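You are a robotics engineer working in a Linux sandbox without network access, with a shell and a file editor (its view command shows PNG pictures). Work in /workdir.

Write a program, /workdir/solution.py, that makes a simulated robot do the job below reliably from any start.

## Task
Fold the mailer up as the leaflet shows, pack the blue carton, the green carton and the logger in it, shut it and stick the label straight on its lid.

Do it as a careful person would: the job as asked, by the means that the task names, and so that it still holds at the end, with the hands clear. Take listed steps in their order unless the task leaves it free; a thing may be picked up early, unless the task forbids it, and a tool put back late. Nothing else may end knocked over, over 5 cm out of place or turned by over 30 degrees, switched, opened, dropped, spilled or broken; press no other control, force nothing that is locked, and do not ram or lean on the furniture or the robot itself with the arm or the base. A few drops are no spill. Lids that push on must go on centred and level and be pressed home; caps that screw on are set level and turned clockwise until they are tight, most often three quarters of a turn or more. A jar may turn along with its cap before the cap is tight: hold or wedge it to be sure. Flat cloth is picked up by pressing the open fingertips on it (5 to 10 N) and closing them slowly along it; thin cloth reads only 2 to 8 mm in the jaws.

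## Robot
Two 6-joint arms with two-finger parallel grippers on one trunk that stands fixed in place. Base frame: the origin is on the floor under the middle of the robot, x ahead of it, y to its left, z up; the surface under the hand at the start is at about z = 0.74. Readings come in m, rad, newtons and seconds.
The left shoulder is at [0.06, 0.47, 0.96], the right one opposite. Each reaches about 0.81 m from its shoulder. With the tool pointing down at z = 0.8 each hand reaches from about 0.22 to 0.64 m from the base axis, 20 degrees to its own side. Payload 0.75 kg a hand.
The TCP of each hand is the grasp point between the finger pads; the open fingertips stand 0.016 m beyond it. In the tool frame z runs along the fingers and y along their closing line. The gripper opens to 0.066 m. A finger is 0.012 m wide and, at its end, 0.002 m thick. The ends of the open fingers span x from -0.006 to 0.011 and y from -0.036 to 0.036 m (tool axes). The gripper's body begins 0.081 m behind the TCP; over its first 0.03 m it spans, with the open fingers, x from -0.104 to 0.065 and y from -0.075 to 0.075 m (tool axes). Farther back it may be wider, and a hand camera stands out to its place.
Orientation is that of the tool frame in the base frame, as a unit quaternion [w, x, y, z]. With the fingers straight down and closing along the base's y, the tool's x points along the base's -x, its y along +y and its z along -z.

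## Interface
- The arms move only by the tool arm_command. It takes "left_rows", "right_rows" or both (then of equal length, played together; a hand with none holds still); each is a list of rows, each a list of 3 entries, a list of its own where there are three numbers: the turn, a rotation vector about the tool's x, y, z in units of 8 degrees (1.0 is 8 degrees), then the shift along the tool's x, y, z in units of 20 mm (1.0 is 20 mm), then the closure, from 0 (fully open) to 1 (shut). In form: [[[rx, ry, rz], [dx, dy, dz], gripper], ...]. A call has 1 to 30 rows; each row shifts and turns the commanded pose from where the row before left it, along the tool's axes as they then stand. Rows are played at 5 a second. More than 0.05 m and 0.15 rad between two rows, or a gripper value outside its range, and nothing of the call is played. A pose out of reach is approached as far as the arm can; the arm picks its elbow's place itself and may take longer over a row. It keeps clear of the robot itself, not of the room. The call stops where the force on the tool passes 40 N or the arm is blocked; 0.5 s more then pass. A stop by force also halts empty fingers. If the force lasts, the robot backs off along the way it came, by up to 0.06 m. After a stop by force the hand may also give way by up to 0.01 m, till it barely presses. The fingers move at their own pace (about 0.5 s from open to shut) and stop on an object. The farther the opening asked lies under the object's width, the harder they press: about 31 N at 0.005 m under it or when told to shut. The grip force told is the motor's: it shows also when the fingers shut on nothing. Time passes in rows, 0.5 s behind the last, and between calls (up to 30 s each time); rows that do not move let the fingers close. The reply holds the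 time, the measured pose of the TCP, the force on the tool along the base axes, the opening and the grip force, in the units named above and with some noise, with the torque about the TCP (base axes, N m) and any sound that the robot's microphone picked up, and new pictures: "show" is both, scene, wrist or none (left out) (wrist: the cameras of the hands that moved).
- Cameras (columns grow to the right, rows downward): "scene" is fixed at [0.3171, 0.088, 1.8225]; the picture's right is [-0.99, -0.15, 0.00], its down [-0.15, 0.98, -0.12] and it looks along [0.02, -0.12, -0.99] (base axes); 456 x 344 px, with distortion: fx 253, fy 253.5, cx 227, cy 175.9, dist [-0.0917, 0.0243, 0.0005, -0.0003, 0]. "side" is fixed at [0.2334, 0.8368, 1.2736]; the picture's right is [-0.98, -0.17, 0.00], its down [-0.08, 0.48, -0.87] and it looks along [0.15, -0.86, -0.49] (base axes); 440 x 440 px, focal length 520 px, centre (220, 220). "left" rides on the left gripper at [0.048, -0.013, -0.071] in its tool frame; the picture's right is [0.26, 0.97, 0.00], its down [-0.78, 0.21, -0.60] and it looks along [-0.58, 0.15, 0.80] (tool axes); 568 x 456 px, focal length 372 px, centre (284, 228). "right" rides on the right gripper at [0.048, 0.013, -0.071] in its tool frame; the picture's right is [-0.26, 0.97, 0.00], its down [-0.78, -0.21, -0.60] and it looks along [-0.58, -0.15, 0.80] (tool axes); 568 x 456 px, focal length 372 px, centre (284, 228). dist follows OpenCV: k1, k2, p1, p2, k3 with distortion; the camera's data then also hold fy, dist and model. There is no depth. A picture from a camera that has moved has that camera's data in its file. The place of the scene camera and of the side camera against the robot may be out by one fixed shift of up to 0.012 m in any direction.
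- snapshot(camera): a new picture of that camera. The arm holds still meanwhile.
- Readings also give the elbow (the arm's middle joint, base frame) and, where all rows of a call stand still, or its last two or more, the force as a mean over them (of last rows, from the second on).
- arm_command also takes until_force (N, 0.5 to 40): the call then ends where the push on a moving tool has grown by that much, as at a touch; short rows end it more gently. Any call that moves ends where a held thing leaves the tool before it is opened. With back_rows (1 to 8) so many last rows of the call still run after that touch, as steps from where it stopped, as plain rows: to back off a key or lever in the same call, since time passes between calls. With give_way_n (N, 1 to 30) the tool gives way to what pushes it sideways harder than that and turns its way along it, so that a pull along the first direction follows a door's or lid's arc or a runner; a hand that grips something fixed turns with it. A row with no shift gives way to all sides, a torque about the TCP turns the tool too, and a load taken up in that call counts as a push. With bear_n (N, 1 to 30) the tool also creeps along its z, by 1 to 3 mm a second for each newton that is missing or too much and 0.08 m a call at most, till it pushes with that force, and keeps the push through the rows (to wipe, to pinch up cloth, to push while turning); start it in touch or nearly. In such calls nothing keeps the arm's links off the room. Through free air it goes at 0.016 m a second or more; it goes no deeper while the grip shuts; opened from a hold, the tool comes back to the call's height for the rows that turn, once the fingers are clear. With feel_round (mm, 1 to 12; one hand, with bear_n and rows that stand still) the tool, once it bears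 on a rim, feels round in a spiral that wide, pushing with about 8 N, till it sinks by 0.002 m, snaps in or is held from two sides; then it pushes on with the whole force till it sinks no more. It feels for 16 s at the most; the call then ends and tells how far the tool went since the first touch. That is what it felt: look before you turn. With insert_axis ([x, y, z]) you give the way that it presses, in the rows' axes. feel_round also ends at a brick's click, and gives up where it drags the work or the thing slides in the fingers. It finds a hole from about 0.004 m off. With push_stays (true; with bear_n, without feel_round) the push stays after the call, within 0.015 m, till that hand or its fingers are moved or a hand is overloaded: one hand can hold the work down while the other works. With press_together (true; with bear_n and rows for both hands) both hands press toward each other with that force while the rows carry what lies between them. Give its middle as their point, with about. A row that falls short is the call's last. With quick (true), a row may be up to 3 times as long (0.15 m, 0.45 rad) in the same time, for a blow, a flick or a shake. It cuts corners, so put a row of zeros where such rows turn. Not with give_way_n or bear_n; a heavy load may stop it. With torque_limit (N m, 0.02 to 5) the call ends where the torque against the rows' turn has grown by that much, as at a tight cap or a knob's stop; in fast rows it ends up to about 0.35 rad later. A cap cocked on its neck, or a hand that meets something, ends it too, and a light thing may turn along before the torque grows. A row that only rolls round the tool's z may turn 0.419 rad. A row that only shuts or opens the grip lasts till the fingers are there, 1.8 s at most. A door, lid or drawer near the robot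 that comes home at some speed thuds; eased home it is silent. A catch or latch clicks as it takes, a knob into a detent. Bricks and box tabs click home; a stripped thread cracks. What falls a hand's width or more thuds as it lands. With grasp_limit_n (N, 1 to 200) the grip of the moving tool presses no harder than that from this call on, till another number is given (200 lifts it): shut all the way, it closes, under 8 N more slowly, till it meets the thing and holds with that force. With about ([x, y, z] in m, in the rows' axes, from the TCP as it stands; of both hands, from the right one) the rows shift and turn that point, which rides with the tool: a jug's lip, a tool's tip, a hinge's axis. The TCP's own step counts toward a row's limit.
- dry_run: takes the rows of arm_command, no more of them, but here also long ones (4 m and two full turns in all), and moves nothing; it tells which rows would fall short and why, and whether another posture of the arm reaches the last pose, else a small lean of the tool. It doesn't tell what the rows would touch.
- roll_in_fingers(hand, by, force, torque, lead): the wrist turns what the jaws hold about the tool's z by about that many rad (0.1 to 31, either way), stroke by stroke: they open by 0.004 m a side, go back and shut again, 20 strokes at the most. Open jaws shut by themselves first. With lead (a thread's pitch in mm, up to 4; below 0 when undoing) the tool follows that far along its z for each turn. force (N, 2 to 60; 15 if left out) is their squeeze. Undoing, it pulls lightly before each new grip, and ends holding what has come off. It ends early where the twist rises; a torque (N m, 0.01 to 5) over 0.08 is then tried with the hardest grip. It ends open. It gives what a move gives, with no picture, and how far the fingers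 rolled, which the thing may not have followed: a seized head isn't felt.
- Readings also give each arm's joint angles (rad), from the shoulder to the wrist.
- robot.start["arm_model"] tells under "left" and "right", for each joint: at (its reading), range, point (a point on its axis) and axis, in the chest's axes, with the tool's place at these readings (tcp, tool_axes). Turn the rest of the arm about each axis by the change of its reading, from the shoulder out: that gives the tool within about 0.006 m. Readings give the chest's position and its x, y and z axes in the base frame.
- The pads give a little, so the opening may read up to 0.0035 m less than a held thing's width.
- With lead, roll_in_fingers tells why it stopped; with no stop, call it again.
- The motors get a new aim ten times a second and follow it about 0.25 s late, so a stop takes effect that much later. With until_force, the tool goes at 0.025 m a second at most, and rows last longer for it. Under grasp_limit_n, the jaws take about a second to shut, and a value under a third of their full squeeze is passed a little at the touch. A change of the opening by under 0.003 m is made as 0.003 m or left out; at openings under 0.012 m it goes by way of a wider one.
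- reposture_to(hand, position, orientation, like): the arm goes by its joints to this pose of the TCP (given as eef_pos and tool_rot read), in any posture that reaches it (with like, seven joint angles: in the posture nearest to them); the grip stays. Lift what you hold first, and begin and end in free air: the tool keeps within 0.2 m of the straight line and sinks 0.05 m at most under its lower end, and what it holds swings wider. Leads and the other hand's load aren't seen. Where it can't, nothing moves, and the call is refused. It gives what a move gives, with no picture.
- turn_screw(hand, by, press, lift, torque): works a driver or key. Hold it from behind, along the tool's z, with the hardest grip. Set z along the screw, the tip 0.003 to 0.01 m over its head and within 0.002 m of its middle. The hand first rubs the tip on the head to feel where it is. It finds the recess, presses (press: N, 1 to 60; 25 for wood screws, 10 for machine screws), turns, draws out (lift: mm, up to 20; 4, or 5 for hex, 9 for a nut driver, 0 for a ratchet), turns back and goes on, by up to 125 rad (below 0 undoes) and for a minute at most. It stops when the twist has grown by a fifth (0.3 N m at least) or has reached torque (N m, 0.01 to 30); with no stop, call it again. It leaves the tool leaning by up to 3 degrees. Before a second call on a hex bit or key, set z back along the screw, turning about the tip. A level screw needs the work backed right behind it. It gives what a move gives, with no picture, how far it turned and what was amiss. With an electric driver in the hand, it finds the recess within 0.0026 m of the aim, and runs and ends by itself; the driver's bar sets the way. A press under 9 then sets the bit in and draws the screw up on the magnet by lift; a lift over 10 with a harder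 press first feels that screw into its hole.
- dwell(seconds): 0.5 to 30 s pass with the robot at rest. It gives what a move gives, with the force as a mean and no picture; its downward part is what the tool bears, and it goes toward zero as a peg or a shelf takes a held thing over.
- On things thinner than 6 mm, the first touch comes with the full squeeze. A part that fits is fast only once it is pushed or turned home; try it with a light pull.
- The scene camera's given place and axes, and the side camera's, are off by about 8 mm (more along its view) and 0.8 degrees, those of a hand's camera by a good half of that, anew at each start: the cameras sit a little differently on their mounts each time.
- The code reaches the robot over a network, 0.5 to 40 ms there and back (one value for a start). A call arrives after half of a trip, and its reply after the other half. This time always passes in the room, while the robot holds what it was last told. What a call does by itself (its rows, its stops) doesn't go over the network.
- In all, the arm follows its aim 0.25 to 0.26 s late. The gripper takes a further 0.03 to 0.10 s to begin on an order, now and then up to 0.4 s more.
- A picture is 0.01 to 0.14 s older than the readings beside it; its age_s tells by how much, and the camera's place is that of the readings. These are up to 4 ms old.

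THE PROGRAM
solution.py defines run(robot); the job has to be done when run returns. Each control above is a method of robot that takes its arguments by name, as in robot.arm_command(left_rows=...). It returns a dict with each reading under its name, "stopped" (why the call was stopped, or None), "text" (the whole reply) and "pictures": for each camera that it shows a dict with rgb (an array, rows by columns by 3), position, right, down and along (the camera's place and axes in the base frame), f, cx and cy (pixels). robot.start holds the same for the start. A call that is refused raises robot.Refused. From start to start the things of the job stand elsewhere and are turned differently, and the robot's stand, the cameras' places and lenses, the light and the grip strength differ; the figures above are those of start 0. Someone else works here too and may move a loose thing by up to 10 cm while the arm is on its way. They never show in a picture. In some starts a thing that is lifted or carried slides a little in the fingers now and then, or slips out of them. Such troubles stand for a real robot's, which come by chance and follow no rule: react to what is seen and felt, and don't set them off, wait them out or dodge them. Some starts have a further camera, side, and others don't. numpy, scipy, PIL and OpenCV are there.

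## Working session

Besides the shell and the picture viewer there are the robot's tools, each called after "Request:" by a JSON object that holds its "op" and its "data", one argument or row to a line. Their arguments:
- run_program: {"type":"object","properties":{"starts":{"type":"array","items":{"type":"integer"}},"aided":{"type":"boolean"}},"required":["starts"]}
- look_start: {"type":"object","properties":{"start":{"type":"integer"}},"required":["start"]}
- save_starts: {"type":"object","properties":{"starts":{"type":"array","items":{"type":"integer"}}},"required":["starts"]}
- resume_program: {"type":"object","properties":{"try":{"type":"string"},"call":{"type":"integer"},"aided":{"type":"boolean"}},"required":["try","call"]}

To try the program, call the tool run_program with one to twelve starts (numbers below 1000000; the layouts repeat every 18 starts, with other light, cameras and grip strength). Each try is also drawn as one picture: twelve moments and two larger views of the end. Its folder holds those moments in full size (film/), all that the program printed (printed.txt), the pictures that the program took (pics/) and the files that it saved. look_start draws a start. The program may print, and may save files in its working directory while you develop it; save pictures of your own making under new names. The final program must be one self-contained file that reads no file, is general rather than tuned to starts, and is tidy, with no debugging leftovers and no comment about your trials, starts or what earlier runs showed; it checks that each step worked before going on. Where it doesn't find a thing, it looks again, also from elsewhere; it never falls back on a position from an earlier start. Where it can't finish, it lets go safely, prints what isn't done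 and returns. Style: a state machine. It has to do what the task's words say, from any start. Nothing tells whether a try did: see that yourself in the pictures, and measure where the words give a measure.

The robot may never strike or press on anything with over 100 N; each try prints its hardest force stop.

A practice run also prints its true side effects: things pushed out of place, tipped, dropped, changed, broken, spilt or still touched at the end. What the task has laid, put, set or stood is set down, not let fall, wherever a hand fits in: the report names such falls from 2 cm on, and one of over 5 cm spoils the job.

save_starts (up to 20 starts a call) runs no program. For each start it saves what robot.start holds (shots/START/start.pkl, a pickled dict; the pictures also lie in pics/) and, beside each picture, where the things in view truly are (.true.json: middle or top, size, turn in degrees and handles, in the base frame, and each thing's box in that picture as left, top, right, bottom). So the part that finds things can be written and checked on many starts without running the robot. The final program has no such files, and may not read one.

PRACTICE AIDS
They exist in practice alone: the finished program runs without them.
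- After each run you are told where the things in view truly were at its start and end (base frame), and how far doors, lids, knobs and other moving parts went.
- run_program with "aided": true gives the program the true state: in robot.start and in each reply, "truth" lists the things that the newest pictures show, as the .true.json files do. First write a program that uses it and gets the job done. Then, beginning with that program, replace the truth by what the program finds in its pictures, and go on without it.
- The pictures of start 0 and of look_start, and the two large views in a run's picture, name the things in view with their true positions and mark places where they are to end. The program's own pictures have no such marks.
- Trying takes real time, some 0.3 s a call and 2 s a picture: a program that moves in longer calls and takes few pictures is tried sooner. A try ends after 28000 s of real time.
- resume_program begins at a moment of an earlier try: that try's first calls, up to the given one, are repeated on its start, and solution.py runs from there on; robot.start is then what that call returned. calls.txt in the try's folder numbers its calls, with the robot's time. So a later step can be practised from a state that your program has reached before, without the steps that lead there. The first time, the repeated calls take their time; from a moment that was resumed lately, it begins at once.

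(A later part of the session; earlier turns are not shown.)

Request:
{"op": "run_program", "data": {
  "starts": [66,67,68,69,70,71,73,75,77,80,82,83],
  "aided": true
}}

```text
start 66: the program ran to its end; ended at 1146 s after 621 calls; force stops 0; side effects: none; picture: runs/096_start66/film.png
truly, at the start (base frame, m): mailer middle [0.333, 0.111, 0.741], turned -89.0 degrees; blue carton middle [0.468, 0.421, 0.763], turned -97.0 degrees; mailer inside top [0.337, 0.111, 0.743], turned -89.0 degrees; green carton middle [0.394, 0.43, 0.758], turned -97.0 degrees; logger middle [0.322, 0.439, 0.757], turned -97.0 degrees; label middle [0.388, -0.255, 0.815], turned -101.0 degrees; mailer right front ear middle [0.255, -0.006, 0.741], turned to -0.0 degrees (shut 90.0, open 0.0); mailer right outer wall middle [0.335, -0.012, 0.741], turned to -0.0 degrees (shut 90.0, open 0.0); mailer right wall top middle [0.336, -0.043, 0.741], turned to 0.0 degrees (shut 90.0, open 0.0); mailer front wall middle [0.252, 0.11, 0.741], turned to -0.0 degrees (shut 90.0, open 0.0); mailer right inner wall middle [0.336, -0.073, 0.741], turned to 0.0 degrees (shut 90.0, open 0.0); mailer right back ear middle [0.415, -0.003, 0.741], turned to 0.0 degrees (shut 90.0, open 0.0); mailer back wall middle [0.415, 0.113, 0.741], turned to -0.0 degrees (shut 90.0, open 0.0); mailer left front ear middle [0.251, 0.226, 0.741], turned to -0.0 degrees (shut 90.0, open 0.0); mailer right lid wing middle [0.497, 0.01, 0.741], turned to 0.0 degrees (shut 90.0, open 0.0); mailer left outer wall middle [0.331, 0.235, 0.741], turned to -0.0 degrees (shut 90.0, open 0.0)
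truly, at the end (base frame, m): mailer middle [0.399, 0.071, 0.741], turned -70.0 degrees; blue carton middle [0.379, 0.123, 0.758], turned -160.0 degrees; mailer inside top [0.402, 0.073, 0.743], turned -70.0 degrees; green carton middle [0.416, 0.021, 0.753], turned -161.0 degrees; logger middle [0.399, 0.068, 0.752], turned -160.0 degrees; label middle [0.407, 0.052, 0.796], turned -71.0 degrees; mailer left wall top middle [0.368, 0.159, 0.797], turned to 80.5 degrees (shut 90.0, open 0.0); mailer left front ear middle [0.339, 0.148, 0.768], turned to 89.5 degrees (shut 90.0, open 0.0); mailer left outer wall middle [0.366, 0.162, 0.769], turned to 89.6 degrees (shut 90.0, open 0.0); mailer left lid wing middle [0.371, 0.152, 0.774], turned to 88.9 degrees (shut 90.0, open 0.0); mailer left inner wall middle [0.369, 0.155, 0.771], turned to 98.7 degrees (shut 90.0, open 0.0); mailer left back ear middle [0.396, 0.169, 0.767], turned to 89.5 degrees (shut 90.0, open 0.0); mailer front wall middle [0.347, 0.053, 0.769], turned to 89.4 degrees (shut 90.0, open 0.0); mailer tuck flap middle [0.35, 0.054, 0.768], turned to 88.0 degrees (shut 90.0, open 0.0); label feeder middle [0.425, -0.263, 0.777], turned -101.0 degrees; mailer lid middle [0.399, 0.072, 0.794], turned to 91.5 degrees (shut 90.0, open 0.0)
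truly, parts that move: mailer right front ear turns from 90 (shut) to 0 (open) degrees: -0 at the start, -0 to 139.5 on the way, 89.5 at the end; mailer right outer wall turns from 90 (shut) to 0 (open) degrees: -0 at the start, -0.2 to 90.5 on the way, 89.6 at the end; mailer right wall top turns from 90 (shut) to 0 (open) degrees: 0 at the start, 0 to 98.5 on the way, 80.5 at the end; mailer front wall turns from 90 (shut) to 0 (open) degrees: -0 at the start, -0 to 126 on the way, 89.4 at the end; mailer right inner wall turns from 90 (shut) to 0 (open) degrees: 0 at the start, 0 to 112.4 on the way, 98.7 at the end; mailer right back ear turns from 90 (shut) to 0 (open) degrees: 0 at the start, -1.2 to 137.8 on the way, 89.5 at the end; mailer back wall turns from 90 (shut) to 0 (open) degrees: -0 at the start, -0.1 to 91.1 on the way, 91 at the end; mailer left front ear turns from 90 (shut) to 0 (open) degrees: -0 at the start, -0 to 143.6 on the way, 89.5 at the end
  [619]  | [398.4  71.5  19.6] [-1.6  0.1 -0.4] 
  label seen at [  2.2 -20.4  55.9] true [  2.7 -21.2  56. ] -1 [0.794, 0.798]
undone [] calls 621 real 1742 s

start 67: the program ran to its end; ended at 1094 s after 592 calls; force stops 0; side effects: none; picture: runs/096_start67/film.png
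truly, at the start (base frame, m): mailer middle [0.385, 0.016, 0.741], turned -56.0 degrees; blue carton middle [0.476, 0.333, 0.763], turned -105.0 degrees; mailer inside top [0.388, 0.018, 0.743], turned -56.0 degrees; green carton middle [0.404, 0.353, 0.758], turned -105.0 degrees; logger middle [0.334, 0.372, 0.757], turned -105.0 degrees; label middle [0.353, -0.304, 0.815], turned -97.0 degrees; mailer front wall middle [0.317, -0.029, 0.741], turned to 0.0 degrees (shut 90.0, open 0.0); mailer right front ear middle [0.383, -0.125, 0.741], turned to -0.0 degrees (shut 90.0, open 0.0); mailer back wall middle [0.453, 0.061, 0.741], turned to -0.0 degrees (shut 90.0, open 0.0); mailer right outer wall middle [0.453, -0.087, 0.741], turned to -0.0 degrees (shut 90.0, open 0.0); mailer left front ear middle [0.254, 0.068, 0.741], turned to -0.0 degrees (shut 90.0, open 0.0); mailer left outer wall middle [0.316, 0.119, 0.741], turned to -0.0 degrees (shut 90.0, open 0.0); mailer right wall top middle [0.471, -0.112, 0.741], turned to 0.0 degrees (shut 90.0, open 0.0); mailer right back ear middle [0.516, -0.036, 0.741], turned to 0.0 degrees (shut 90.0, open 0.0); mailer left wall top middle [0.299, 0.144, 0.741], turned to 0.0 degrees (shut 90.0, open 0.0); mailer left back ear middle [0.387, 0.157, 0.741], turned to 0.0 degrees (shut 90.0, open 0.0)
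truly, at the end (base frame, m): mailer middle [0.401, 0.079, 0.741], turned -71.0 degrees; blue carton middle [0.383, 0.133, 0.758], turned -160.0 degrees; mailer inside top [0.405, 0.08, 0.743], turned -71.0 degrees; green carton middle [0.417, 0.032, 0.753], turned -160.0 degrees; logger middle [0.402, 0.08, 0.752], turned -161.0 degrees; label middle [0.409, 0.062, 0.797], turned -71.0 degrees; mailer left wall top middle [0.37, 0.166, 0.797], turned to 81.0 degrees (shut 90.0, open 0.0); mailer left front ear middle [0.341, 0.156, 0.768], turned to 89.5 degrees (shut 90.0, open 0.0); mailer left outer wall middle [0.369, 0.169, 0.769], turned to 89.6 degrees (shut 90.0, open 0.0); mailer left lid wing middle [0.373, 0.159, 0.774], turned to 88.9 degrees (shut 90.0, open 0.0); mailer left inner wall middle [0.371, 0.163, 0.771], turned to 98.1 degrees (shut 90.0, open 0.0); label feeder middle [0.391, -0.309, 0.777], turned -97.0 degrees; mailer left back ear middle [0.398, 0.176, 0.767], turned to 89.5 degrees (shut 90.0, open 0.0); mailer front wall middle [0.35, 0.061, 0.769], turned to 89.3 degrees (shut 90.0, open 0.0); mailer tuck flap middle [0.352, 0.062, 0.768], turned to 88.1 degrees (shut 90.0, open 0.0); mailer lid middle [0.401, 0.079, 0.794], turned to 91.4 degrees (shut 90.0, open 0.0)
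truly, parts that move: mailer front wall turns from 90 (shut) to 0 (open) degrees: 0 at the start, 0 to 131.9 on the way, 89.3 at the end; mailer right front ear turns from 90 (shut) to 0 (open) degrees: -0 at the start, -0 to 138.6 on the way, 89.5 at the end; mailer back wall turns from 90 (shut) to 0 (open) degrees: -0 at the start, -0 to 91.3 on the way, 91.1 at the end; mailer right outer wall turns from 90 (shut) to 0 (open) degrees: -0 at the start, -0.2 to 90.4 on the way, 89.6 at the end; mailer left front ear turns from 90 (shut) to 0 (open) degrees: -0 at the start, -0 to 135.8 on the way, 89.5 at the end; mailer left outer wall turns from 90 (shut) to 0 (open) degrees: -0 at the start, -1.6 to 90.4 on the way, 89.6 at the end; mailer right wall top turns from 90 (shut) to 0 (open) degrees: 0 at the start, -0.4 to 98.7 on the way, 80.1 at the end; mailer right back ear turns from 90 (shut) to 0 (open) degrees: 0 at the start, -1.3 to 135.8 on the way, 89.5 at the end
  [590]  | [400.6  80.8  19.8] [-0.8  0.7  0.8] 
  label seen at [  3.  -18.8  56.6] true [  2.2 -19.6  57. ] -1 [0.795, 0.798]
undone [] calls 592 real 1672 s

start 68: the program ran to its end; ended at 697 s after 344 calls; force stops 0; side effects: wj mailer right front ear is still touched; wj mailer flap is still touched; wj mailer right inner is still touched; picture: runs/096_start68/film.png
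truly, at the start (base frame, m): mailer middle [0.339, 0.022, 0.741], turned -69.0 degrees; blue carton middle [0.332, 0.458, 0.763], turned 11.0 degrees; mailer inside top [0.342, 0.024, 0.743], turned -69.0 degrees; green carton middle [0.346, 0.384, 0.758], turned 11.0 degrees; logger middle [0.36, 0.313, 0.757], turned 11.0 degrees; label middle [0.392, -0.294, 0.815], turned -119.0 degrees; mailer front wall middle [0.263, -0.006, 0.741], turned to 0.0 degrees (shut 90.0, open 0.0); mailer right front ear middle [0.305, -0.115, 0.741], turned to -0.0 degrees (shut 90.0, open 0.0); mailer left front ear middle [0.223, 0.102, 0.741], turned to -0.0 degrees (shut 90.0, open 0.0); mailer right outer wall middle [0.382, -0.093, 0.741], turned to -0.0 degrees (shut 90.0, open 0.0); mailer left outer wall middle [0.295, 0.138, 0.741], turned to -0.0 degrees (shut 90.0, open 0.0); mailer back wall middle [0.415, 0.051, 0.741], turned to -0.0 degrees (shut 90.0, open 0.0); mailer right wall top middle [0.393, -0.122, 0.741], turned to 0.0 degrees (shut 90.0, open 0.0); mailer left wall top middle [0.284, 0.167, 0.741], turned to 0.0 degrees (shut 90.0, open 0.0); mailer right back ear middle [0.455, -0.058, 0.741], turned to 0.0 degrees (shut 90.0, open 0.0); mailer left back ear middle [0.372, 0.159, 0.741], turned to 0.0 degrees (shut 90.0, open 0.0)
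truly, at the end (base frame, m): mailer middle [0.24, -0.27, 0.915], turned 130.0 degrees; blue carton middle [0.332, 0.458, 0.763], turned 11.0 degrees; mailer inside top [0.237, -0.271, 0.913], turned 130.0 degrees; green carton middle [0.346, 0.384, 0.758], turned 11.0 degrees; logger middle [0.36, 0.313, 0.757], turned 11.0 degrees; label middle [0.392, -0.294, 0.815], turned -119.0 degrees; mailer right wall top middle [0.144, -0.2, 1.004], turned to -1.2 degrees (shut 90.0, open 0.0); mailer right inner wall middle [0.122, -0.201, 1.024], turned to 12.1 degrees (shut 90.0, open 0.0); mailer right outer wall middle [0.167, -0.204, 0.983], turned to 34.3 degrees (shut 90.0, open 0.0); mailer right front ear middle [0.199, -0.231, 0.997], turned to 94.7 degrees (shut 90.0, open 0.0); mailer right back ear middle [0.152, -0.228, 0.953], turned to 81.1 degrees (shut 90.0, open 0.0); mailer right lid wing middle [0.09, -0.284, 0.975], turned to -0.5 degrees (shut 90.0, open 0.0); mailer front wall middle [0.265, -0.29, 0.968], turned to 87.1 degrees (shut 90.0, open 0.0); mailer back wall middle [0.189, -0.292, 0.888], turned to 87.7 degrees (shut 90.0, open 0.0); mailer lid middle [0.149, -0.352, 0.922], turned to -1.1 degrees (shut 90.0, open 0.0); mailer tuck flap middle [0.114, -0.409, 0.958], turned to 13.8 degrees (shut 90.0, open 0.0)
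truly, parts that move: mailer front wall turns from 90 (shut) to 0 (open) degrees: 0 at the start, 0 to 127.5 on the way, 87.1 at the end; mailer right front ear turns from 90 (shut) to 0 (open) degrees: -0 at the start, -0 to 138.2 on the way, 94.7 at the end; mailer left front ear turns from 90 (shut) to 0 (open) degrees: -0 at the start, -0 to 135.7 on the way, 89.5 at the end; mailer right outer wall turns from 90 (shut) to 0 (open) degrees: -0 at the start, -0.2 to 86.9 on the way, 34.3 at the end; mailer left outer wall turns from 90 (shut) to 0 (open) degrees: -0 at the start, -1.6 to 90.4 on the way, 89.6 at the end; mailer back wall turns from 90 (shut) to 0 (open) degrees: -0 at the start, -0.1 to 87.7 on the way, 87.7 at the end; mailer right wall top turns from 90 (shut) to 0 (open) degrees: 0 at the start, -1.2 to 7.6 on the way, -1.2 at the end; mailer left wall top turns from 90 (shut) to 0 (open) degrees: 0 at the start, -5 to 96.2 on the way, 80.2 at the end
   > 327 heard: click, click
could not roll the left inner wall in: the mailer does not look as it should
undone ['roll the left inner wall in'] calls 344 real 1117 s

start 69: the program ran to its end; ended at 1231 s after 689 calls; force stops 0; side effects: none; picture: runs/096_start69/film.png
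truly, at the start (base frame, m): mailer middle [0.28, -0.017, 0.741], turned -74.0 degrees; blue carton middle [0.365, 0.426, 0.763], turned -43.0 degrees; mailer inside top [0.284, -0.016, 0.743], turned -74.0 degrees; green carton middle [0.314, 0.371, 0.758], turned -43.0 degrees; logger middle [0.265, 0.319, 0.757], turned -43.0 degrees; label middle [0.3, -0.357, 0.815], turned -89.0 degrees; sample board middle [0.314, 0.371, 0.744], turned -43.0 degrees; mailer back wall middle [0.359, 0.005, 0.741], turned to -0.0 degrees (shut 90.0, open 0.0); mailer right back ear middle [0.389, -0.107, 0.741], turned to 0.0 degrees (shut 90.0, open 0.0); mailer right outer wall middle [0.314, -0.136, 0.741], turned to -0.0 degrees (shut 90.0, open 0.0); mailer right wall top middle [0.322, -0.165, 0.741], turned to 0.0 degrees (shut 90.0, open 0.0); mailer right lid wing middle [0.465, -0.073, 0.741], turned to 0.0 degrees (shut 90.0, open 0.0); mailer lid middle [0.436, 0.027, 0.741], turned to -0.0 degrees (shut 90.0, open 0.0); mailer right inner wall middle [0.331, -0.195, 0.741], turned to 0.0 degrees (shut 90.0, open 0.0); mailer front wall middle [0.202, -0.039, 0.741], turned to 0.0 degrees (shut 90.0, open 0.0); mailer right front ear middle [0.235, -0.15, 0.741], turned to -0.0 degrees (shut 90.0, open 0.0)
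truly, at the end (base frame, m): mailer middle [0.399, 0.07, 0.741], turned -71.0 degrees; blue carton middle [0.383, 0.125, 0.758], turned -161.0 degrees; mailer inside top [0.403, 0.071, 0.743], turned -71.0 degrees; green carton middle [0.417, 0.019, 0.753], turned -158.0 degrees; logger middle [0.4, 0.069, 0.752], turned -160.0 degrees; label middle [0.406, 0.052, 0.797], turned -72.0 degrees; mailer left wall top middle [0.369, 0.158, 0.797], turned to 79.8 degrees (shut 90.0, open 0.0); mailer left front ear middle [0.34, 0.148, 0.768], turned to 89.5 degrees (shut 90.0, open 0.0); label feeder middle [0.338, -0.356, 0.777], turned -89.0 degrees; mailer left outer wall middle [0.368, 0.161, 0.769], turned to 89.6 degrees (shut 90.0, open 0.0); mailer left lid wing middle [0.372, 0.151, 0.774], turned to 88.9 degrees (shut 90.0, open 0.0); mailer left inner wall middle [0.37, 0.154, 0.771], turned to 99.3 degrees (shut 90.0, open 0.0); sample board middle [0.314, 0.371, 0.744], turned -43.0 degrees; mailer left back ear middle [0.397, 0.167, 0.767], turned to 89.5 degrees (shut 90.0, open 0.0); mailer front wall middle [0.348, 0.052, 0.769], turned to 89.3 degrees (shut 90.0, open 0.0); mailer tuck flap middle [0.35, 0.053, 0.768], turned to 88.0 degrees (shut 90.0, open 0.0)
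truly, parts that move: mailer back wall turns from 90 (shut) to 0 (open) degrees: -0 at the start, -0.1 to 91.2 on the way, 91 at the end; mailer right back ear turns from 90 (shut) to 0 (open) degrees: 0 at the start, -1.4 to 133.8 on the way, 89.5 at the end; mailer right outer wall turns from 90 (shut) to 0 (open) degrees: -0 at the start, -0.2 to 90.4 on the way, 89.6 at the end; mailer right wall top turns from 90 (shut) to 0 (open) degrees: 0 at the start, -0.1 to 98.7 on the way, 80.2 at the end; mailer right lid wing turns from 90 (shut) to 0 (open) degrees: 0 at the start, -1.6 to 144.8 on the way, 88.9 at the end; mailer lid turns from 90 (shut) to 0 (open) degrees: -0 at the start, -25.1 to 91.5 on the way, 91.5 at the end; mailer right inner wall turns from 90 (shut) to 0 (open) degrees: 0 at the start, -0.1 to 110.2 on the way, 99 at the end; mailer front wall turns from 90 (shut) to 0 (open) degrees: 0 at the start, 0 to 126.5 on the way, 89.3 at the end
  [687]  | [398.3  69.3  19.2] [-2.2  0.9  0.2] 
  label seen at [  1.2 -20.1  57.1] true [  2.5 -20.8  57. ] -1 [0.795, 0.798]
undone [] calls 689 real 1957 s

start 70: the program ran to its end; ended at 784 s after 405 calls; force stops 0; side effects: wj mailer left side is still touched; picture: runs/096_start70/film.png
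truly, at the start (base frame, m): mailer middle [0.319, -0.009, 0.741], turned -102.0 degrees; blue carton middle [0.329, 0.358, 0.763], turned 71.0 degrees; mailer inside top [0.323, -0.009, 0.743], turned -102.0 degrees; green carton middle [0.4, 0.334, 0.758], turned 71.0 degrees; logger middle [0.468, 0.311, 0.757], turned 71.0 degrees; label middle [0.363, -0.378, 0.815], turned -87.0 degrees; mailer right outer wall middle [0.293, -0.129, 0.741], turned to -0.0 degrees (shut 90.0, open 0.0); mailer front wall middle [0.24, 0.009, 0.741], turned to 0.0 degrees (shut 90.0, open 0.0); mailer right front ear middle [0.216, -0.105, 0.741], turned to -0.0 degrees (shut 90.0, open 0.0); mailer right wall top middle [0.286, -0.159, 0.741], turned to 0.0 degrees (shut 90.0, open 0.0); mailer back wall middle [0.399, -0.026, 0.741], turned to -0.0 degrees (shut 90.0, open 0.0); mailer right back ear middle [0.373, -0.139, 0.741], turned to 0.0 degrees (shut 90.0, open 0.0); mailer right inner wall middle [0.28, -0.189, 0.741], turned to 0.0 degrees (shut 90.0, open 0.0); mailer left inner wall middle [0.359, 0.172, 0.741], turned to 0.0 degrees (shut 90.0, open 0.0); sample board middle [0.4, 0.334, 0.744], turned 71.0 degrees; mailer left wall top middle [0.352, 0.142, 0.741], turned to 0.0 degrees (shut 90.0, open 0.0)
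truly, at the end (base frame, m): mailer middle [0.297, -0.335, 0.841], turned 22.0 degrees; blue carton middle [0.329, 0.358, 0.763], turned 71.0 degrees; mailer inside top [0.295, -0.333, 0.838], turned 22.0 degrees; green carton middle [0.4, 0.334, 0.758], turned 71.0 degrees; logger middle [0.468, 0.311, 0.757], turned 71.0 degrees; label middle [0.363, -0.378, 0.815], turned -87.0 degrees; mailer left wall top middle [0.199, -0.316, 0.883], turned to 80.1 degrees (shut 90.0, open 0.0); mailer left lid wing middle [0.154, -0.268, 0.852], turned to 8.6 degrees (shut 90.0, open 0.0); mailer left front ear middle [0.22, -0.344, 0.907], turned to 89.5 degrees (shut 90.0, open 0.0); mailer left outer wall middle [0.204, -0.343, 0.879], turned to 89.6 degrees (shut 90.0, open 0.0); mailer left inner wall middle [0.21, -0.339, 0.877], turned to 99.1 degrees (shut 90.0, open 0.0); mailer left back ear middle [0.196, -0.341, 0.849], turned to 89.5 degrees (shut 90.0, open 0.0); mailer tuck flap middle [0.224, -0.162, 0.836], turned to 10.5 degrees (shut 90.0, open 0.0); mailer front wall middle [0.309, -0.312, 0.897], turned to 87.6 degrees (shut 90.0, open 0.0); mailer lid middle [0.244, -0.232, 0.814], turned to 4.1 degrees (shut 90.0, open 0.0); mailer back wall middle [0.267, -0.306, 0.796], turned to 89.6 degrees (shut 90.0, open 0.0)
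truly, parts that move: mailer right outer wall turns from 90 (shut) to 0 (open) degrees: -0 at the start, -9.3 to 86.8 on the way, -9.3 at the end; mailer front wall turns from 90 (shut) to 0 (open) degrees: 0 at the start, 0 to 131.2 on the way, 87.6 at the end; mailer right front ear turns from 90 (shut) to 0 (open) degrees: -0 at the start, -0 to 140 on the way, 127.3 at the end; mailer right wall top turns from 90 (shut) to 0 (open) degrees: 0 at the start, -0.9 to 11.2 on the way, 11.2 at the end; mailer back wall turns from 90 (shut) to 0 (open) degrees: -0 at the start, -0.1 to 91.4 on the way, 89.6 at the end; mailer right back ear turns from 90 (shut) to 0 (open) degrees: 0 at the start, -1.3 to 134.2 on the way, 88.2 at the end; mailer right inner wall turns from 90 (shut) to 0 (open) degrees: 0 at the start, 0 to 67.2 on the way, 67.2 at the end; mailer left inner wall turns from 90 (shut) to 0 (open) degrees: 0 at the start, 0 to 111.4 on the way, 99.1 at the end
   > 400 heard: thud
could not roll the left inner wall in: the mailer does not look as it should
undone ['roll the left inner wall in'] calls 405 real 1311 s

start 71: the program ran to its end; ended at 1149 s after 618 calls; force stops 0; side effects: none; picture: runs/096_start71/film.png
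truly, at the start (base frame, m): mailer middle [0.34, 0.048, 0.741], turned -90.0 degrees; blue carton middle [0.439, 0.474, 0.763], turned -26.0 degrees; mailer inside top [0.344, 0.048, 0.743], turned -90.0 degrees; green carton middle [0.406, 0.407, 0.758], turned -26.0 degrees; logger middle [0.374, 0.342, 0.757], turned -26.0 degrees; label middle [0.359, -0.316, 0.815], turned -83.0 degrees; mailer right front ear middle [0.26, -0.068, 0.741], turned to -0.0 degrees (shut 90.0, open 0.0); mailer front wall middle [0.258, 0.048, 0.741], turned to -0.0 degrees (shut 90.0, open 0.0); mailer right outer wall middle [0.34, -0.075, 0.741], turned to -0.0 degrees (shut 90.0, open 0.0); sample board middle [0.406, 0.407, 0.744], turned -26.0 degrees; mailer right wall top middle [0.34, -0.106, 0.741], turned to 0.0 degrees (shut 90.0, open 0.0); mailer right inner wall middle [0.34, -0.136, 0.741], turned to 0.0 degrees (shut 90.0, open 0.0); mailer right back ear middle [0.42, -0.067, 0.741], turned to 0.0 degrees (shut 90.0, open 0.0); mailer back wall middle [0.421, 0.049, 0.741], turned to -0.0 degrees (shut 90.0, open 0.0); mailer left inner wall middle [0.339, 0.233, 0.741], turned to 0.0 degrees (shut 90.0, open 0.0); mailer left front ear middle [0.259, 0.164, 0.741], turned to -0.0 degrees (shut 90.0, open 0.0)
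truly, at the end (base frame, m): mailer middle [0.399, 0.076, 0.741], turned -71.0 degrees; blue carton middle [0.383, 0.128, 0.758], turned -161.0 degrees; mailer inside top [0.402, 0.078, 0.743], turned -71.0 degrees; green carton middle [0.417, 0.028, 0.753], turned -161.0 degrees; logger middle [0.4, 0.074, 0.752], turned -161.0 degrees; label middle [0.408, 0.057, 0.796], turned -72.0 degrees; mailer left wall top middle [0.368, 0.164, 0.797], turned to 80.0 degrees (shut 90.0, open 0.0); mailer left front ear middle [0.339, 0.154, 0.768], turned to 89.5 degrees (shut 90.0, open 0.0); mailer left outer wall middle [0.367, 0.167, 0.769], turned to 89.6 degrees (shut 90.0, open 0.0); mailer left lid wing middle [0.371, 0.157, 0.774], turned to 88.9 degrees (shut 90.0, open 0.0); mailer left inner wall middle [0.369, 0.16, 0.771], turned to 99.1 degrees (shut 90.0, open 0.0); mailer left back ear middle [0.396, 0.174, 0.767], turned to 89.5 degrees (shut 90.0, open 0.0); label feeder middle [0.396, -0.311, 0.777], turned -83.0 degrees; mailer front wall middle [0.347, 0.058, 0.769], turned to 89.3 degrees (shut 90.0, open 0.0); mailer tuck flap middle [0.35, 0.059, 0.768], turned to 88.1 degrees (shut 90.0, open 0.0); mailer lid middle [0.399, 0.077, 0.794], turned to 91.4 degrees (shut 90.0, open 0.0)
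truly, parts that move: mailer right front ear turns from 90 (shut) to 0 (open) degrees: -0 at the start, -0.5 to 136.7 on the way, 89.5 at the end; mailer front wall turns from 90 (shut) to 0 (open) degrees: -0 at the start, -0 to 134.4 on the way, 89.3 at the end; mailer right outer wall turns from 90 (shut) to 0 (open) degrees: -0 at the start, -0.2 to 90.5 on the way, 89.6 at the end; mailer right wall top turns from 90 (shut) to 0 (open) degrees: 0 at the start, 0 to 98.6 on the way, 80.4 at the end; mailer right inner wall turns from 90 (shut) to 0 (open) degrees: 0 at the start, -0.2 to 111.6 on the way, 98.7 at the end; mailer right back ear turns from 90 (shut) to 0 (open) degrees: 0 at the start, -1.4 to 134.3 on the way, 89.5 at the end; mailer back wall turns from 90 (shut) to 0 (open) degrees: -0 at the start, -0.1 to 91.3 on the way, 91.1 at the end; mailer left inner wall turns from 90 (shut) to 0 (open) degrees: 0 at the start, -0.2 to 111.4 on the way, 99.1 at the end
  [616]  | [398.8  79.3  19.6] [-0.1  0.5  0.6] 
  label seen at [  3.5 -21.3  57. ] true [  2.  -21.4  56. ] -2 [0.794, 0.798]
undone [] calls 618 real 1813 s

start 73: the program ran to its end; ended at 1155 s after 630 calls; force stops 0; side effects: none; picture: runs/096_start73/film.png
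truly, at the start (base frame, m): mailer middle [0.327, 0.029, 0.741], turned -128.0 degrees; blue carton middle [0.304, 0.342, 0.763], turned 98.0 degrees; mailer inside top [0.33, 0.026, 0.743], turned -128.0 degrees; green carton middle [0.378, 0.353, 0.758], turned 98.0 degrees; logger middle [0.449, 0.364, 0.757], turned 98.0 degrees; label middle [0.306, -0.38, 0.815], turned -72.0 degrees; sample board middle [0.378, 0.353, 0.744], turned 98.0 degrees; mailer left front ear middle [0.336, 0.169, 0.741], turned to -0.0 degrees (shut 90.0, open 0.0); mailer left inner wall middle [0.441, 0.173, 0.741], turned to 0.0 degrees (shut 90.0, open 0.0); mailer left wall top middle [0.423, 0.15, 0.741], turned to 0.0 degrees (shut 90.0, open 0.0); mailer left outer wall middle [0.403, 0.126, 0.741], turned to -0.0 degrees (shut 90.0, open 0.0); mailer back wall middle [0.391, -0.022, 0.741], turned to -0.0 degrees (shut 90.0, open 0.0); mailer right back ear middle [0.317, -0.112, 0.741], turned to 0.0 degrees (shut 90.0, open 0.0); mailer right outer wall middle [0.25, -0.068, 0.741], turned to -0.0 degrees (shut 90.0, open 0.0); mailer right lid wing middle [0.389, -0.154, 0.741], turned to 0.0 degrees (shut 90.0, open 0.0); mailer lid middle [0.453, -0.072, 0.741], turned to -0.0 degrees (shut 90.0, open 0.0)
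truly, at the end (base frame, m): mailer middle [0.398, 0.048, 0.741], turned -61.0 degrees; blue carton middle [0.37, 0.099, 0.758], turned 27.0 degrees; mailer inside top [0.401, 0.05, 0.743], turned -61.0 degrees; green carton middle [0.421, 0.005, 0.753], turned 29.0 degrees; logger middle [0.4, 0.049, 0.752], turned 29.0 degrees; label middle [0.409, 0.033, 0.796], turned -61.0 degrees; mailer left wall top middle [0.352, 0.129, 0.797], turned to 80.2 degrees (shut 90.0, open 0.0); mailer left front ear middle [0.326, 0.114, 0.768], turned to 89.5 degrees (shut 90.0, open 0.0); label feeder middle [0.342, -0.368, 0.777], turned -72.0 degrees; mailer left outer wall middle [0.351, 0.132, 0.769], turned to 89.6 degrees (shut 90.0, open 0.0); mailer left inner wall middle [0.354, 0.126, 0.771], turned to 99.0 degrees (shut 90.0, open 0.0); mailer left lid wing middle [0.357, 0.122, 0.774], turned to 88.9 degrees (shut 90.0, open 0.0); mailer left back ear middle [0.379, 0.143, 0.767], turned to 89.5 degrees (shut 90.0, open 0.0); sample board middle [0.378, 0.353, 0.744], turned 98.0 degrees; mailer lid middle [0.398, 0.048, 0.794], turned to 91.4 degrees (shut 90.0, open 0.0); mailer front wall middle [0.35, 0.021, 0.769], turned to 89.3 degrees (shut 90.0, open 0.0)
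truly, parts that move: mailer left front ear turns from 90 (shut) to 0 (open) degrees: -0 at the start, -0 to 135.7 on the way, 89.5 at the end; mailer left inner wall turns from 90 (shut) to 0 (open) degrees: 0 at the start, 0 to 112.3 on the way, 99 at the end; mailer left wall top turns from 90 (shut) to 0 (open) degrees: 0 at the start, 0 to 98.5 on the way, 80.2 at the end; mailer left outer wall turns from 90 (shut) to 0 (open) degrees: -0 at the start, -0.2 to 90.5 on the way, 89.6 at the end; mailer back wall turns from 90 (shut) to 0 (open) degrees: -0 at the start, -0.1 to 91.3 on the way, 91.1 at the end; mailer right back ear turns from 90 (shut) to 0 (open) degrees: 0 at the start, -1.1 to 136.1 on the way, 89.5 at the end; mailer right outer wall turns from 90 (shut) to 0 (open) degrees: -0 at the start, -1.7 to 90.4 on the way, 89.6 at the end; mailer right lid wing turns from 90 (shut) to 0 (open) degrees: 0 at the start, -1.5 to 144.5 on the way, 88.9 at the end
  [628]  | [398.6  49.3  29.2] [-0.7  0.5  0.2] 
  label seen at [  3.6 -19.2  55.7] true [  2.6 -19.2  56. ] -0 [0.794, 0.798]
undone [] calls 630 real 1771 s

start 75: the program ran to its end; ended at 891 s after 469 calls; force stops 0; side effects: none; picture: runs/096_start75/film.png
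truly, at the start (base frame, m): mailer middle [0.365, -0.015, 0.741], turned -117.0 degrees; blue carton middle [0.33, 0.344, 0.763], turned 72.0 degrees; mailer inside top [0.368, -0.016, 0.743], turned -117.0 degrees; green carton middle [0.401, 0.32, 0.758], turned 72.0 degrees; logger middle [0.469, 0.298, 0.757], turned 72.0 degrees; label middle [0.451, -0.387, 0.815], turned -75.0 degrees; mailer left front ear middle [0.345, 0.125, 0.741], turned to -0.0 degrees (shut 90.0, open 0.0); sample board middle [0.401, 0.32, 0.744], turned 72.0 degrees; mailer left inner wall middle [0.447, 0.151, 0.741], turned to 0.0 degrees (shut 90.0, open 0.0); mailer left wall top middle [0.434, 0.124, 0.741], turned to 0.0 degrees (shut 90.0, open 0.0); mailer left outer wall middle [0.42, 0.096, 0.741], turned to -0.0 degrees (shut 90.0, open 0.0); mailer front wall middle [0.292, 0.022, 0.741], turned to 0.0 degrees (shut 90.0, open 0.0); mailer right front ear middle [0.241, -0.083, 0.741], turned to -0.0 degrees (shut 90.0, open 0.0); mailer left back ear middle [0.488, 0.053, 0.741], turned to 0.0 degrees (shut 90.0, open 0.0); mailer right outer wall middle [0.31, -0.125, 0.741], turned to -0.0 degrees (shut 90.0, open 0.0); mailer right wall top middle [0.296, -0.153, 0.741], turned to 0.0 degrees (shut 90.0, open 0.0)
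truly, at the end (base frame, m): mailer middle [0.498, 0.011, 0.741], turned -112.0 degrees; blue carton middle [0.33, 0.344, 0.763], turned 72.0 degrees; mailer inside top [0.502, 0.01, 0.743], turned -112.0 degrees; green carton middle [0.401, 0.32, 0.758], turned 72.0 degrees; logger middle [0.469, 0.298, 0.757], turned 72.0 degrees; label middle [0.451, -0.387, 0.815], turned -75.0 degrees; mailer right inner wall middle [0.438, -0.138, 0.801], turned to 16.8 degrees (shut 90.0, open 0.0); sample board middle [0.401, 0.32, 0.744], turned 72.0 degrees; mailer right wall top middle [0.445, -0.121, 0.777], turned to 0.8 degrees (shut 90.0, open 0.0); mailer right front ear middle [0.435, -0.065, 0.767], turned to 86.3 degrees (shut 90.0, open 0.0); mailer right lid wing middle [0.508, -0.105, 0.85], turned to -1.3 degrees (shut 90.0, open 0.0); mailer right outer wall middle [0.454, -0.098, 0.758], turned to 37.6 degrees (shut 90.0, open 0.0); mailer front wall middle [0.449, 0.031, 0.769], turned to 91.1 degrees (shut 90.0, open 0.0); label feeder middle [0.487, -0.377, 0.777], turned -75.0 degrees; mailer right back ear middle [0.491, -0.087, 0.767], turned to 86.3 degrees (shut 90.0, open 0.0); mailer left front ear middle [0.505, 0.108, 0.767], turned to 89.5 degrees (shut 90.0, open 0.0)
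truly, parts that move: mailer left front ear turns from 90 (shut) to 0 (open) degrees: -0 at the start, -0 to 139.6 on the way, 89.5 at the end; mailer left inner wall turns from 90 (shut) to 0 (open) degrees: 0 at the start, 0 to 111 on the way, 99.1 at the end; mailer left wall top turns from 90 (shut) to 0 (open) degrees: 0 at the start, -5.1 to 98.2 on the way, 80 at the end; mailer left outer wall turns from 90 (shut) to 0 (open) degrees: -0 at the start, -1.7 to 90.5 on the way, 89.6 at the end; mailer front wall turns from 90 (shut) to 0 (open) degrees: 0 at the start, 0 to 130.8 on the way, 91.1 at the end; mailer right front ear turns from 90 (shut) to 0 (open) degrees: -0 at the start, -0 to 138.5 on the way, 86.3 at the end; mailer left back ear turns from 90 (shut) to 0 (open) degrees: 0 at the start, -1.3 to 130.6 on the way, 89.5 at the end; mailer right outer wall turns from 90 (shut) to 0 (open) degrees: -0 at the start, -0.2 to 81 on the way, 37.6 at the end
  [467] Rw=-0(-1) | [500.4  11.  -22.2] [ 1.5 -0.1 -0.2] 
could not roll the left inner wall in: it did not work in 6 attempts
undone ['roll the left inner wall in'] calls 469 real 1370 s

start 77: the program ran to its end; ended at 1394 s after 707 calls; force stops 0; side effects: none; picture: runs/096_start77/film.png
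truly, at the start (base frame, m): mailer middle [0.283, 0.015, 0.741], turned -90.0 degrees; blue carton middle [0.377, 0.322, 0.763], turned -94.0 degrees; mailer inside top [0.287, 0.015, 0.743], turned -90.0 degrees; green carton middle [0.303, 0.328, 0.758], turned -94.0 degrees; logger middle [0.231, 0.334, 0.757], turned -94.0 degrees; label middle [0.35, -0.379, 0.815], turned -61.0 degrees; sample board middle [0.303, 0.328, 0.744], turned -94.0 degrees; mailer left lid wing middle [0.444, 0.12, 0.741], turned to 0.0 degrees (shut 90.0, open 0.0); mailer left back ear middle [0.362, 0.131, 0.741], turned to 0.0 degrees (shut 90.0, open 0.0); mailer left inner wall middle [0.282, 0.199, 0.741], turned to 0.0 degrees (shut 90.0, open 0.0); mailer right outer wall middle [0.283, -0.109, 0.741], turned to -0.0 degrees (shut 90.0, open 0.0); mailer back wall middle [0.364, 0.015, 0.741], turned to -0.0 degrees (shut 90.0, open 0.0); mailer front wall middle [0.201, 0.014, 0.741], turned to 0.0 degrees (shut 90.0, open 0.0); mailer right back ear middle [0.363, -0.101, 0.741], turned to 0.0 degrees (shut 90.0, open 0.0); mailer left wall top middle [0.282, 0.169, 0.741], turned to 0.0 degrees (shut 90.0, open 0.0); mailer right wall top middle [0.283, -0.14, 0.741], turned to 0.0 degrees (shut 90.0, open 0.0)
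truly, at the end (base frame, m): mailer middle [0.413, 0.051, 0.741], turned -61.0 degrees; blue carton middle [0.39, 0.099, 0.758], turned -151.0 degrees; mailer inside top [0.417, 0.053, 0.743], turned -61.0 degrees; green carton middle [0.438, 0.004, 0.753], turned -151.0 degrees; logger middle [0.417, 0.05, 0.752], turned -151.0 degrees; label middle [0.426, 0.033, 0.796], turned -62.0 degrees; sample board middle [0.304, 0.328, 0.744], turned -94.0 degrees; mailer left wall top middle [0.369, 0.133, 0.797], turned to 80.1 degrees (shut 90.0, open 0.0); mailer left front ear middle [0.342, 0.118, 0.768], turned to 89.5 degrees (shut 90.0, open 0.0); mailer left outer wall middle [0.367, 0.136, 0.769], turned to 89.6 degrees (shut 90.0, open 0.0); mailer left inner wall middle [0.371, 0.129, 0.771], turned to 99.1 degrees (shut 90.0, open 0.0); mailer left lid wing middle [0.373, 0.126, 0.774], turned to 88.9 degrees (shut 90.0, open 0.0); label feeder middle [0.383, -0.361, 0.777], turned -61.0 degrees; mailer left back ear middle [0.395, 0.147, 0.767], turned to 89.5 degrees (shut 90.0, open 0.0); mailer front wall middle [0.366, 0.025, 0.769], turned to 89.3 degrees (shut 90.0, open 0.0); mailer tuck flap middle [0.368, 0.027, 0.768], turned to 88.1 degrees (shut 90.0, open 0.0)
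truly, parts that move: mailer left lid wing turns from 90 (shut) to 0 (open) degrees: 0 at the start, 0 to 145.4 on the way, 88.9 at the end; mailer left back ear turns from 90 (shut) to 0 (open) degrees: 0 at the start, -0.8 to 134.6 on the way, 89.5 at the end; mailer left inner wall turns from 90 (shut) to 0 (open) degrees: 0 at the start, 0 to 111 on the way, 99.1 at the end; mailer right outer wall turns from 90 (shut) to 0 (open) degrees: -0 at the start, -0.2 to 90.5 on the way, 89.6 at the end; mailer back wall turns from 90 (shut) to 0 (open) degrees: -0 at the start, -0.1 to 91.3 on the way, 91.1 at the end; mailer front wall turns from 90 (shut) to 0 (open) degrees: 0 at the start, 0 to 130.3 on the way, 89.3 at the end; mailer right back ear turns from 90 (shut) to 0 (open) degrees: 0 at the start, -1 to 134.4 on the way, 89.5 at the end; mailer left wall top turns from 90 (shut) to 0 (open) degrees: 0 at the start, -4.9 to 98.5 on the way, 80.1 at the end
  [705]  | [413.   51.5  28.9] [ 0.6  0.4 -0.1] 
  label seen at [  2.8 -22.4  57. ] true [  2.  -22.1  56. ] -1 [0.794, 0.798]
undone [] calls 707 real 2022 s

start 80: the program ran to its end; ended at 1183 s after 652 calls; force stops 1, the hardest at 41 N; side effects: none; picture: runs/096_start80/film.png
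truly, at the start (base frame, m): mailer middle [0.273, 0.053, 0.741], turned -121.0 degrees; blue carton middle [0.412, 0.4, 0.763], turned -69.0 degrees; mailer inside top [0.277, 0.051, 0.743], turned -121.0 degrees; green carton middle [0.342, 0.373, 0.758], turned -69.0 degrees; logger middle [0.275, 0.347, 0.757], turned -69.0 degrees; label middle [0.293, -0.31, 0.815], turned -89.0 degrees; mailer back wall middle [0.343, 0.01, 0.741], turned to -0.0 degrees (shut 90.0, open 0.0); mailer right outer wall middle [0.209, -0.053, 0.741], turned to -0.0 degrees (shut 90.0, open 0.0); mailer right back ear middle [0.282, -0.088, 0.741], turned to 0.0 degrees (shut 90.0, open 0.0); mailer front wall middle [0.204, 0.095, 0.741], turned to 0.0 degrees (shut 90.0, open 0.0); mailer right wall top middle [0.193, -0.079, 0.741], turned to 0.0 degrees (shut 90.0, open 0.0); mailer lid middle [0.412, -0.031, 0.741], turned to -0.0 degrees (shut 90.0, open 0.0); mailer right lid wing middle [0.358, -0.121, 0.741], turned to 0.0 degrees (shut 90.0, open 0.0); mailer right inner wall middle [0.178, -0.105, 0.741], turned to 0.0 degrees (shut 90.0, open 0.0); mailer left back ear middle [0.402, 0.11, 0.741], turned to 0.0 degrees (shut 90.0, open 0.0); mailer left outer wall middle [0.337, 0.158, 0.741], turned to -0.0 degrees (shut 90.0, open 0.0)
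truly, at the end (base frame, m): mailer middle [0.399, 0.072, 0.741], turned -71.0 degrees; blue carton middle [0.382, 0.125, 0.758], turned -161.0 degrees; mailer inside top [0.403, 0.073, 0.743], turned -71.0 degrees; green carton middle [0.417, 0.023, 0.753], turned -161.0 degrees; logger middle [0.399, 0.07, 0.752], turned -161.0 degrees; label middle [0.409, 0.052, 0.797], turned -71.0 degrees; label feeder middle [0.33, -0.309, 0.777], turned -89.0 degrees; mailer left wall top middle [0.369, 0.16, 0.797], turned to 80.3 degrees (shut 90.0, open 0.0); mailer left front ear middle [0.34, 0.149, 0.768], turned to 89.5 degrees (shut 90.0, open 0.0); mailer left outer wall middle [0.367, 0.163, 0.769], turned to 89.6 degrees (shut 90.0, open 0.0); mailer left lid wing middle [0.372, 0.152, 0.774], turned to 88.9 degrees (shut 90.0, open 0.0); mailer left inner wall middle [0.37, 0.156, 0.771], turned to 98.9 degrees (shut 90.0, open 0.0); mailer left back ear middle [0.397, 0.169, 0.767], turned to 89.5 degrees (shut 90.0, open 0.0); sample board middle [0.342, 0.373, 0.744], turned -69.0 degrees; mailer front wall middle [0.348, 0.054, 0.769], turned to 89.3 degrees (shut 90.0, open 0.0); mailer tuck flap middle [0.351, 0.055, 0.768], turned to 88.0 degrees (shut 90.0, open 0.0)
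truly, parts that move: mailer back wall turns from 90 (shut) to 0 (open) degrees: -0 at the start, -0.1 to 91.3 on the way, 91 at the end; mailer right outer wall turns from 90 (shut) to 0 (open) degrees: -0 at the start, -0.2 to 90.5 on the way, 89.6 at the end; mailer right back ear turns from 90 (shut) to 0 (open) degrees: 0 at the start, -1.2 to 134.7 on the way, 89.5 at the end; mailer front wall turns from 90 (shut) to 0 (open) degrees: 0 at the start, 0 to 133.9 on the way, 89.3 at the end; mailer right wall top turns from 90 (shut) to 0 (open) degrees: 0 at the start, 0 to 98.6 on the way, 80.3 at the end; mailer lid turns from 90 (shut) to 0 (open) degrees: -0 at the start, -23.7 to 91.5 on the way, 91.5 at the end; mailer right lid wing turns from 90 (shut) to 0 (open) degrees: 0 at the start, -0.9 to 145.7 on the way, 88.9 at the end; mailer right inner wall turns from 90 (shut) to 0 (open) degrees: 0 at the start, 0 to 112.5 on the way, 98.8 at the end
  [650]  | [398.7  69.1  19.3] [-1.   0.2  0.3] 
  label seen at [  4.4 -23.   55.4] true [  3.7 -22.7  57. ] -0 [0.795, 0.798]
undone [] calls 652 real 1810 s

start 82: the program ran to its end; ended at 1176 s after 647 calls; force stops 0; side effects: none; picture: runs/096_start82/film.png
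truly, at the start (base frame, m): mailer middle [0.258, 0.022, 0.741], turned -75.0 degrees; blue carton middle [0.256, 0.35, 0.763], turned 116.0 degrees; mailer inside top [0.262, 0.023, 0.743], turned -75.0 degrees; green carton middle [0.324, 0.382, 0.758], turned 116.0 degrees; logger middle [0.389, 0.413, 0.757], turned 116.0 degrees; label middle [0.335, -0.298, 0.815], turned -75.0 degrees; mailer back wall middle [0.337, 0.044, 0.741], turned to -0.0 degrees (shut 90.0, open 0.0); mailer front wall middle [0.18, 0.001, 0.741], turned to 0.0 degrees (shut 90.0, open 0.0); mailer right back ear middle [0.366, -0.069, 0.741], turned to 0.0 degrees (shut 90.0, open 0.0); mailer right outer wall middle [0.29, -0.097, 0.741], turned to -0.0 degrees (shut 90.0, open 0.0); mailer left back ear middle [0.305, 0.155, 0.741], turned to 0.0 degrees (shut 90.0, open 0.0); mailer left outer wall middle [0.226, 0.141, 0.741], turned to -0.0 degrees (shut 90.0, open 0.0); mailer lid middle [0.414, 0.064, 0.741], turned to -0.0 degrees (shut 90.0, open 0.0); mailer right wall top middle [0.299, -0.127, 0.741], turned to 0.0 degrees (shut 90.0, open 0.0); mailer left wall top middle [0.218, 0.171, 0.741], turned to 0.0 degrees (shut 90.0, open 0.0); mailer right front ear middle [0.211, -0.111, 0.741], turned to -0.0 degrees (shut 90.0, open 0.0)
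truly, at the end (base frame, m): mailer middle [0.399, 0.068, 0.741], turned -71.0 degrees; blue carton middle [0.382, 0.119, 0.758], turned 18.0 degrees; mailer inside top [0.403, 0.069, 0.743], turned -71.0 degrees; green carton middle [0.417, 0.02, 0.753], turned 19.0 degrees; logger middle [0.4, 0.065, 0.752], turned 19.0 degrees; label middle [0.407, 0.051, 0.796], turned -71.0 degrees; mailer left wall top middle [0.368, 0.155, 0.797], turned to 81.1 degrees (shut 90.0, open 0.0); mailer left front ear middle [0.339, 0.145, 0.768], turned to 89.5 degrees (shut 90.0, open 0.0); label feeder middle [0.372, -0.288, 0.777], turned -75.0 degrees; mailer left outer wall middle [0.367, 0.158, 0.769], turned to 89.6 degrees (shut 90.0, open 0.0); mailer left lid wing middle [0.371, 0.148, 0.774], turned to 88.9 degrees (shut 90.0, open 0.0); mailer left inner wall middle [0.369, 0.152, 0.771], turned to 98.1 degrees (shut 90.0, open 0.0); sample board middle [0.324, 0.382, 0.744], turned 116.0 degrees; mailer left back ear middle [0.396, 0.165, 0.767], turned to 89.5 degrees (shut 90.0, open 0.0); mailer front wall middle [0.348, 0.05, 0.769], turned to 89.3 degrees (shut 90.0, open 0.0); mailer tuck flap middle [0.35, 0.051, 0.768], turned to 88.0 degrees (shut 90.0, open 0.0)
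truly, parts that move: mailer back wall turns from 90 (shut) to 0 (open) degrees: -0 at the start, -0.5 to 91.3 on the way, 91 at the end; mailer front wall turns from 90 (shut) to 0 (open) degrees: 0 at the start, 0 to 122.6 on the way, 89.3 at the end; mailer right back ear turns from 90 (shut) to 0 (open) degrees: 0 at the start, -1.3 to 135 on the way, 89.5 at the end; mailer right outer wall turns from 90 (shut) to 0 (open) degrees: -0 at the start, -0.2 to 90.5 on the way, 89.6 at the end; mailer left back ear turns from 90 (shut) to 0 (open) degrees: 0 at the start, -1.1 to 136.7 on the way, 89.5 at the end; mailer left outer wall turns from 90 (shut) to 0 (open) degrees: -0 at the start, -1.6 to 90.5 on the way, 89.6 at the end; mailer lid turns from 90 (shut) to 0 (open) degrees: -0 at the start, -25.1 to 91.5 on the way, 91.5 at the end; mailer right wall top turns from 90 (shut) to 0 (open) degrees: 0 at the start, 0 to 98.7 on the way, 80.4 at the end
  [645]  | [397.4  68.3  19.5] [-1.5  0.3  0.5] 
  label seen at [  1.7 -19.3  57.2] true [  3.2 -19.5  56. ] -0 [0.794, 0.798]
undone [] calls 647 real 1791 s

start 83: the program ran to its end; ended at 1212 s after 659 calls; force stops 0; side effects: none; picture: runs/096_start83/film.png
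truly, at the start (base frame, m): mailer middle [0.32, -0.01, 0.741], turned -107.0 degrees; blue carton middle [0.381, 0.427, 0.763], turned -19.0 degrees; mailer inside top [0.324, -0.011, 0.743], turned -107.0 degrees; green carton middle [0.357, 0.356, 0.758], turned -19.0 degrees; logger middle [0.333, 0.288, 0.757], turned -19.0 degrees; label middle [0.404, -0.357, 0.815], turned -81.0 degrees; mailer back wall middle [0.398, -0.034, 0.741], turned to -0.0 degrees (shut 90.0, open 0.0); mailer right back ear middle [0.363, -0.144, 0.741], turned to 0.0 degrees (shut 90.0, open 0.0); mailer right outer wall middle [0.284, -0.128, 0.741], turned to -0.0 degrees (shut 90.0, open 0.0); mailer lid middle [0.474, -0.057, 0.741], turned to -0.0 degrees (shut 90.0, open 0.0); mailer front wall middle [0.242, 0.014, 0.741], turned to 0.0 degrees (shut 90.0, open 0.0); mailer left back ear middle [0.43, 0.078, 0.741], turned to 0.0 degrees (shut 90.0, open 0.0); mailer right wall top middle [0.275, -0.158, 0.741], turned to 0.0 degrees (shut 90.0, open 0.0); mailer left outer wall middle [0.356, 0.108, 0.741], turned to -0.0 degrees (shut 90.0, open 0.0); mailer right lid wing middle [0.445, -0.157, 0.741], turned to 0.0 degrees (shut 90.0, open 0.0); mailer right front ear middle [0.209, -0.098, 0.741], turned to -0.0 degrees (shut 90.0, open 0.0)
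truly, at the end (base frame, m): mailer middle [0.403, 0.066, 0.741], turned -72.0 degrees; blue carton middle [0.387, 0.123, 0.758], turned -163.0 degrees; mailer inside top [0.407, 0.068, 0.743], turned -72.0 degrees; green carton middle [0.418, 0.02, 0.753], turned -162.0 degrees; logger middle [0.403, 0.068, 0.752], turned -162.0 degrees; label middle [0.411, 0.05, 0.797], turned -73.0 degrees; mailer left wall top middle [0.375, 0.155, 0.797], turned to 80.0 degrees (shut 90.0, open 0.0); mailer left front ear middle [0.346, 0.145, 0.768], turned to 89.5 degrees (shut 90.0, open 0.0); mailer left outer wall middle [0.374, 0.158, 0.769], turned to 89.6 degrees (shut 90.0, open 0.0); mailer left lid wing middle [0.378, 0.147, 0.774], turned to 88.9 degrees (shut 90.0, open 0.0); mailer left inner wall middle [0.376, 0.151, 0.771], turned to 99.1 degrees (shut 90.0, open 0.0); sample board middle [0.357, 0.356, 0.744], turned -19.0 degrees; mailer left back ear middle [0.403, 0.164, 0.767], turned to 89.5 degrees (shut 90.0, open 0.0); mailer front wall middle [0.351, 0.05, 0.769], turned to 89.3 degrees (shut 90.0, open 0.0); mailer tuck flap middle [0.354, 0.051, 0.768], turned to 88.0 degrees (shut 90.0, open 0.0); mailer lid middle [0.404, 0.067, 0.794], turned to 91.5 degrees (shut 90.0, open 0.0)
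truly, parts that move: mailer back wall turns from 90 (shut) to 0 (open) degrees: -0 at the start, -0.1 to 91.2 on the way, 91 at the end; mailer right back ear turns from 90 (shut) to 0 (open) degrees: 0 at the start, -1.4 to 133.6 on the way, 89.5 at the end; mailer right outer wall turns from 90 (shut) to 0 (open) degrees: -0 at the start, -0.2 to 90.4 on the way, 89.6 at the end; mailer lid turns from 90 (shut) to 0 (open) degrees: -0 at the start, -23.6 to 91.5 on the way, 91.5 at the end; mailer front wall turns from 90 (shut) to 0 (open) degrees: 0 at the start, 0 to 132.3 on the way, 89.3 at the end; mailer left back ear turns from 90 (shut) to 0 (open) degrees: 0 at the start, -1.7 to 135.9 on the way, 89.5 at the end; mailer right wall top turns from 90 (shut) to 0 (open) degrees: 0 at the start, 0 to 98.8 on the way, 80.5 at the end; mailer left outer wall turns from 90 (shut) to 0 (open) degrees: -0 at the start, -1.6 to 90.5 on the way, 89.6 at the end
  [657]  | [402.9  66.9  18. ] [-0.3  1.3 -0. ] 
  label seen at [  3.6 -18.3  56.8] true [  2.5 -19.   57. ] -1 [0.795, 0.798]
undone [] calls 659 real 1895 s
```

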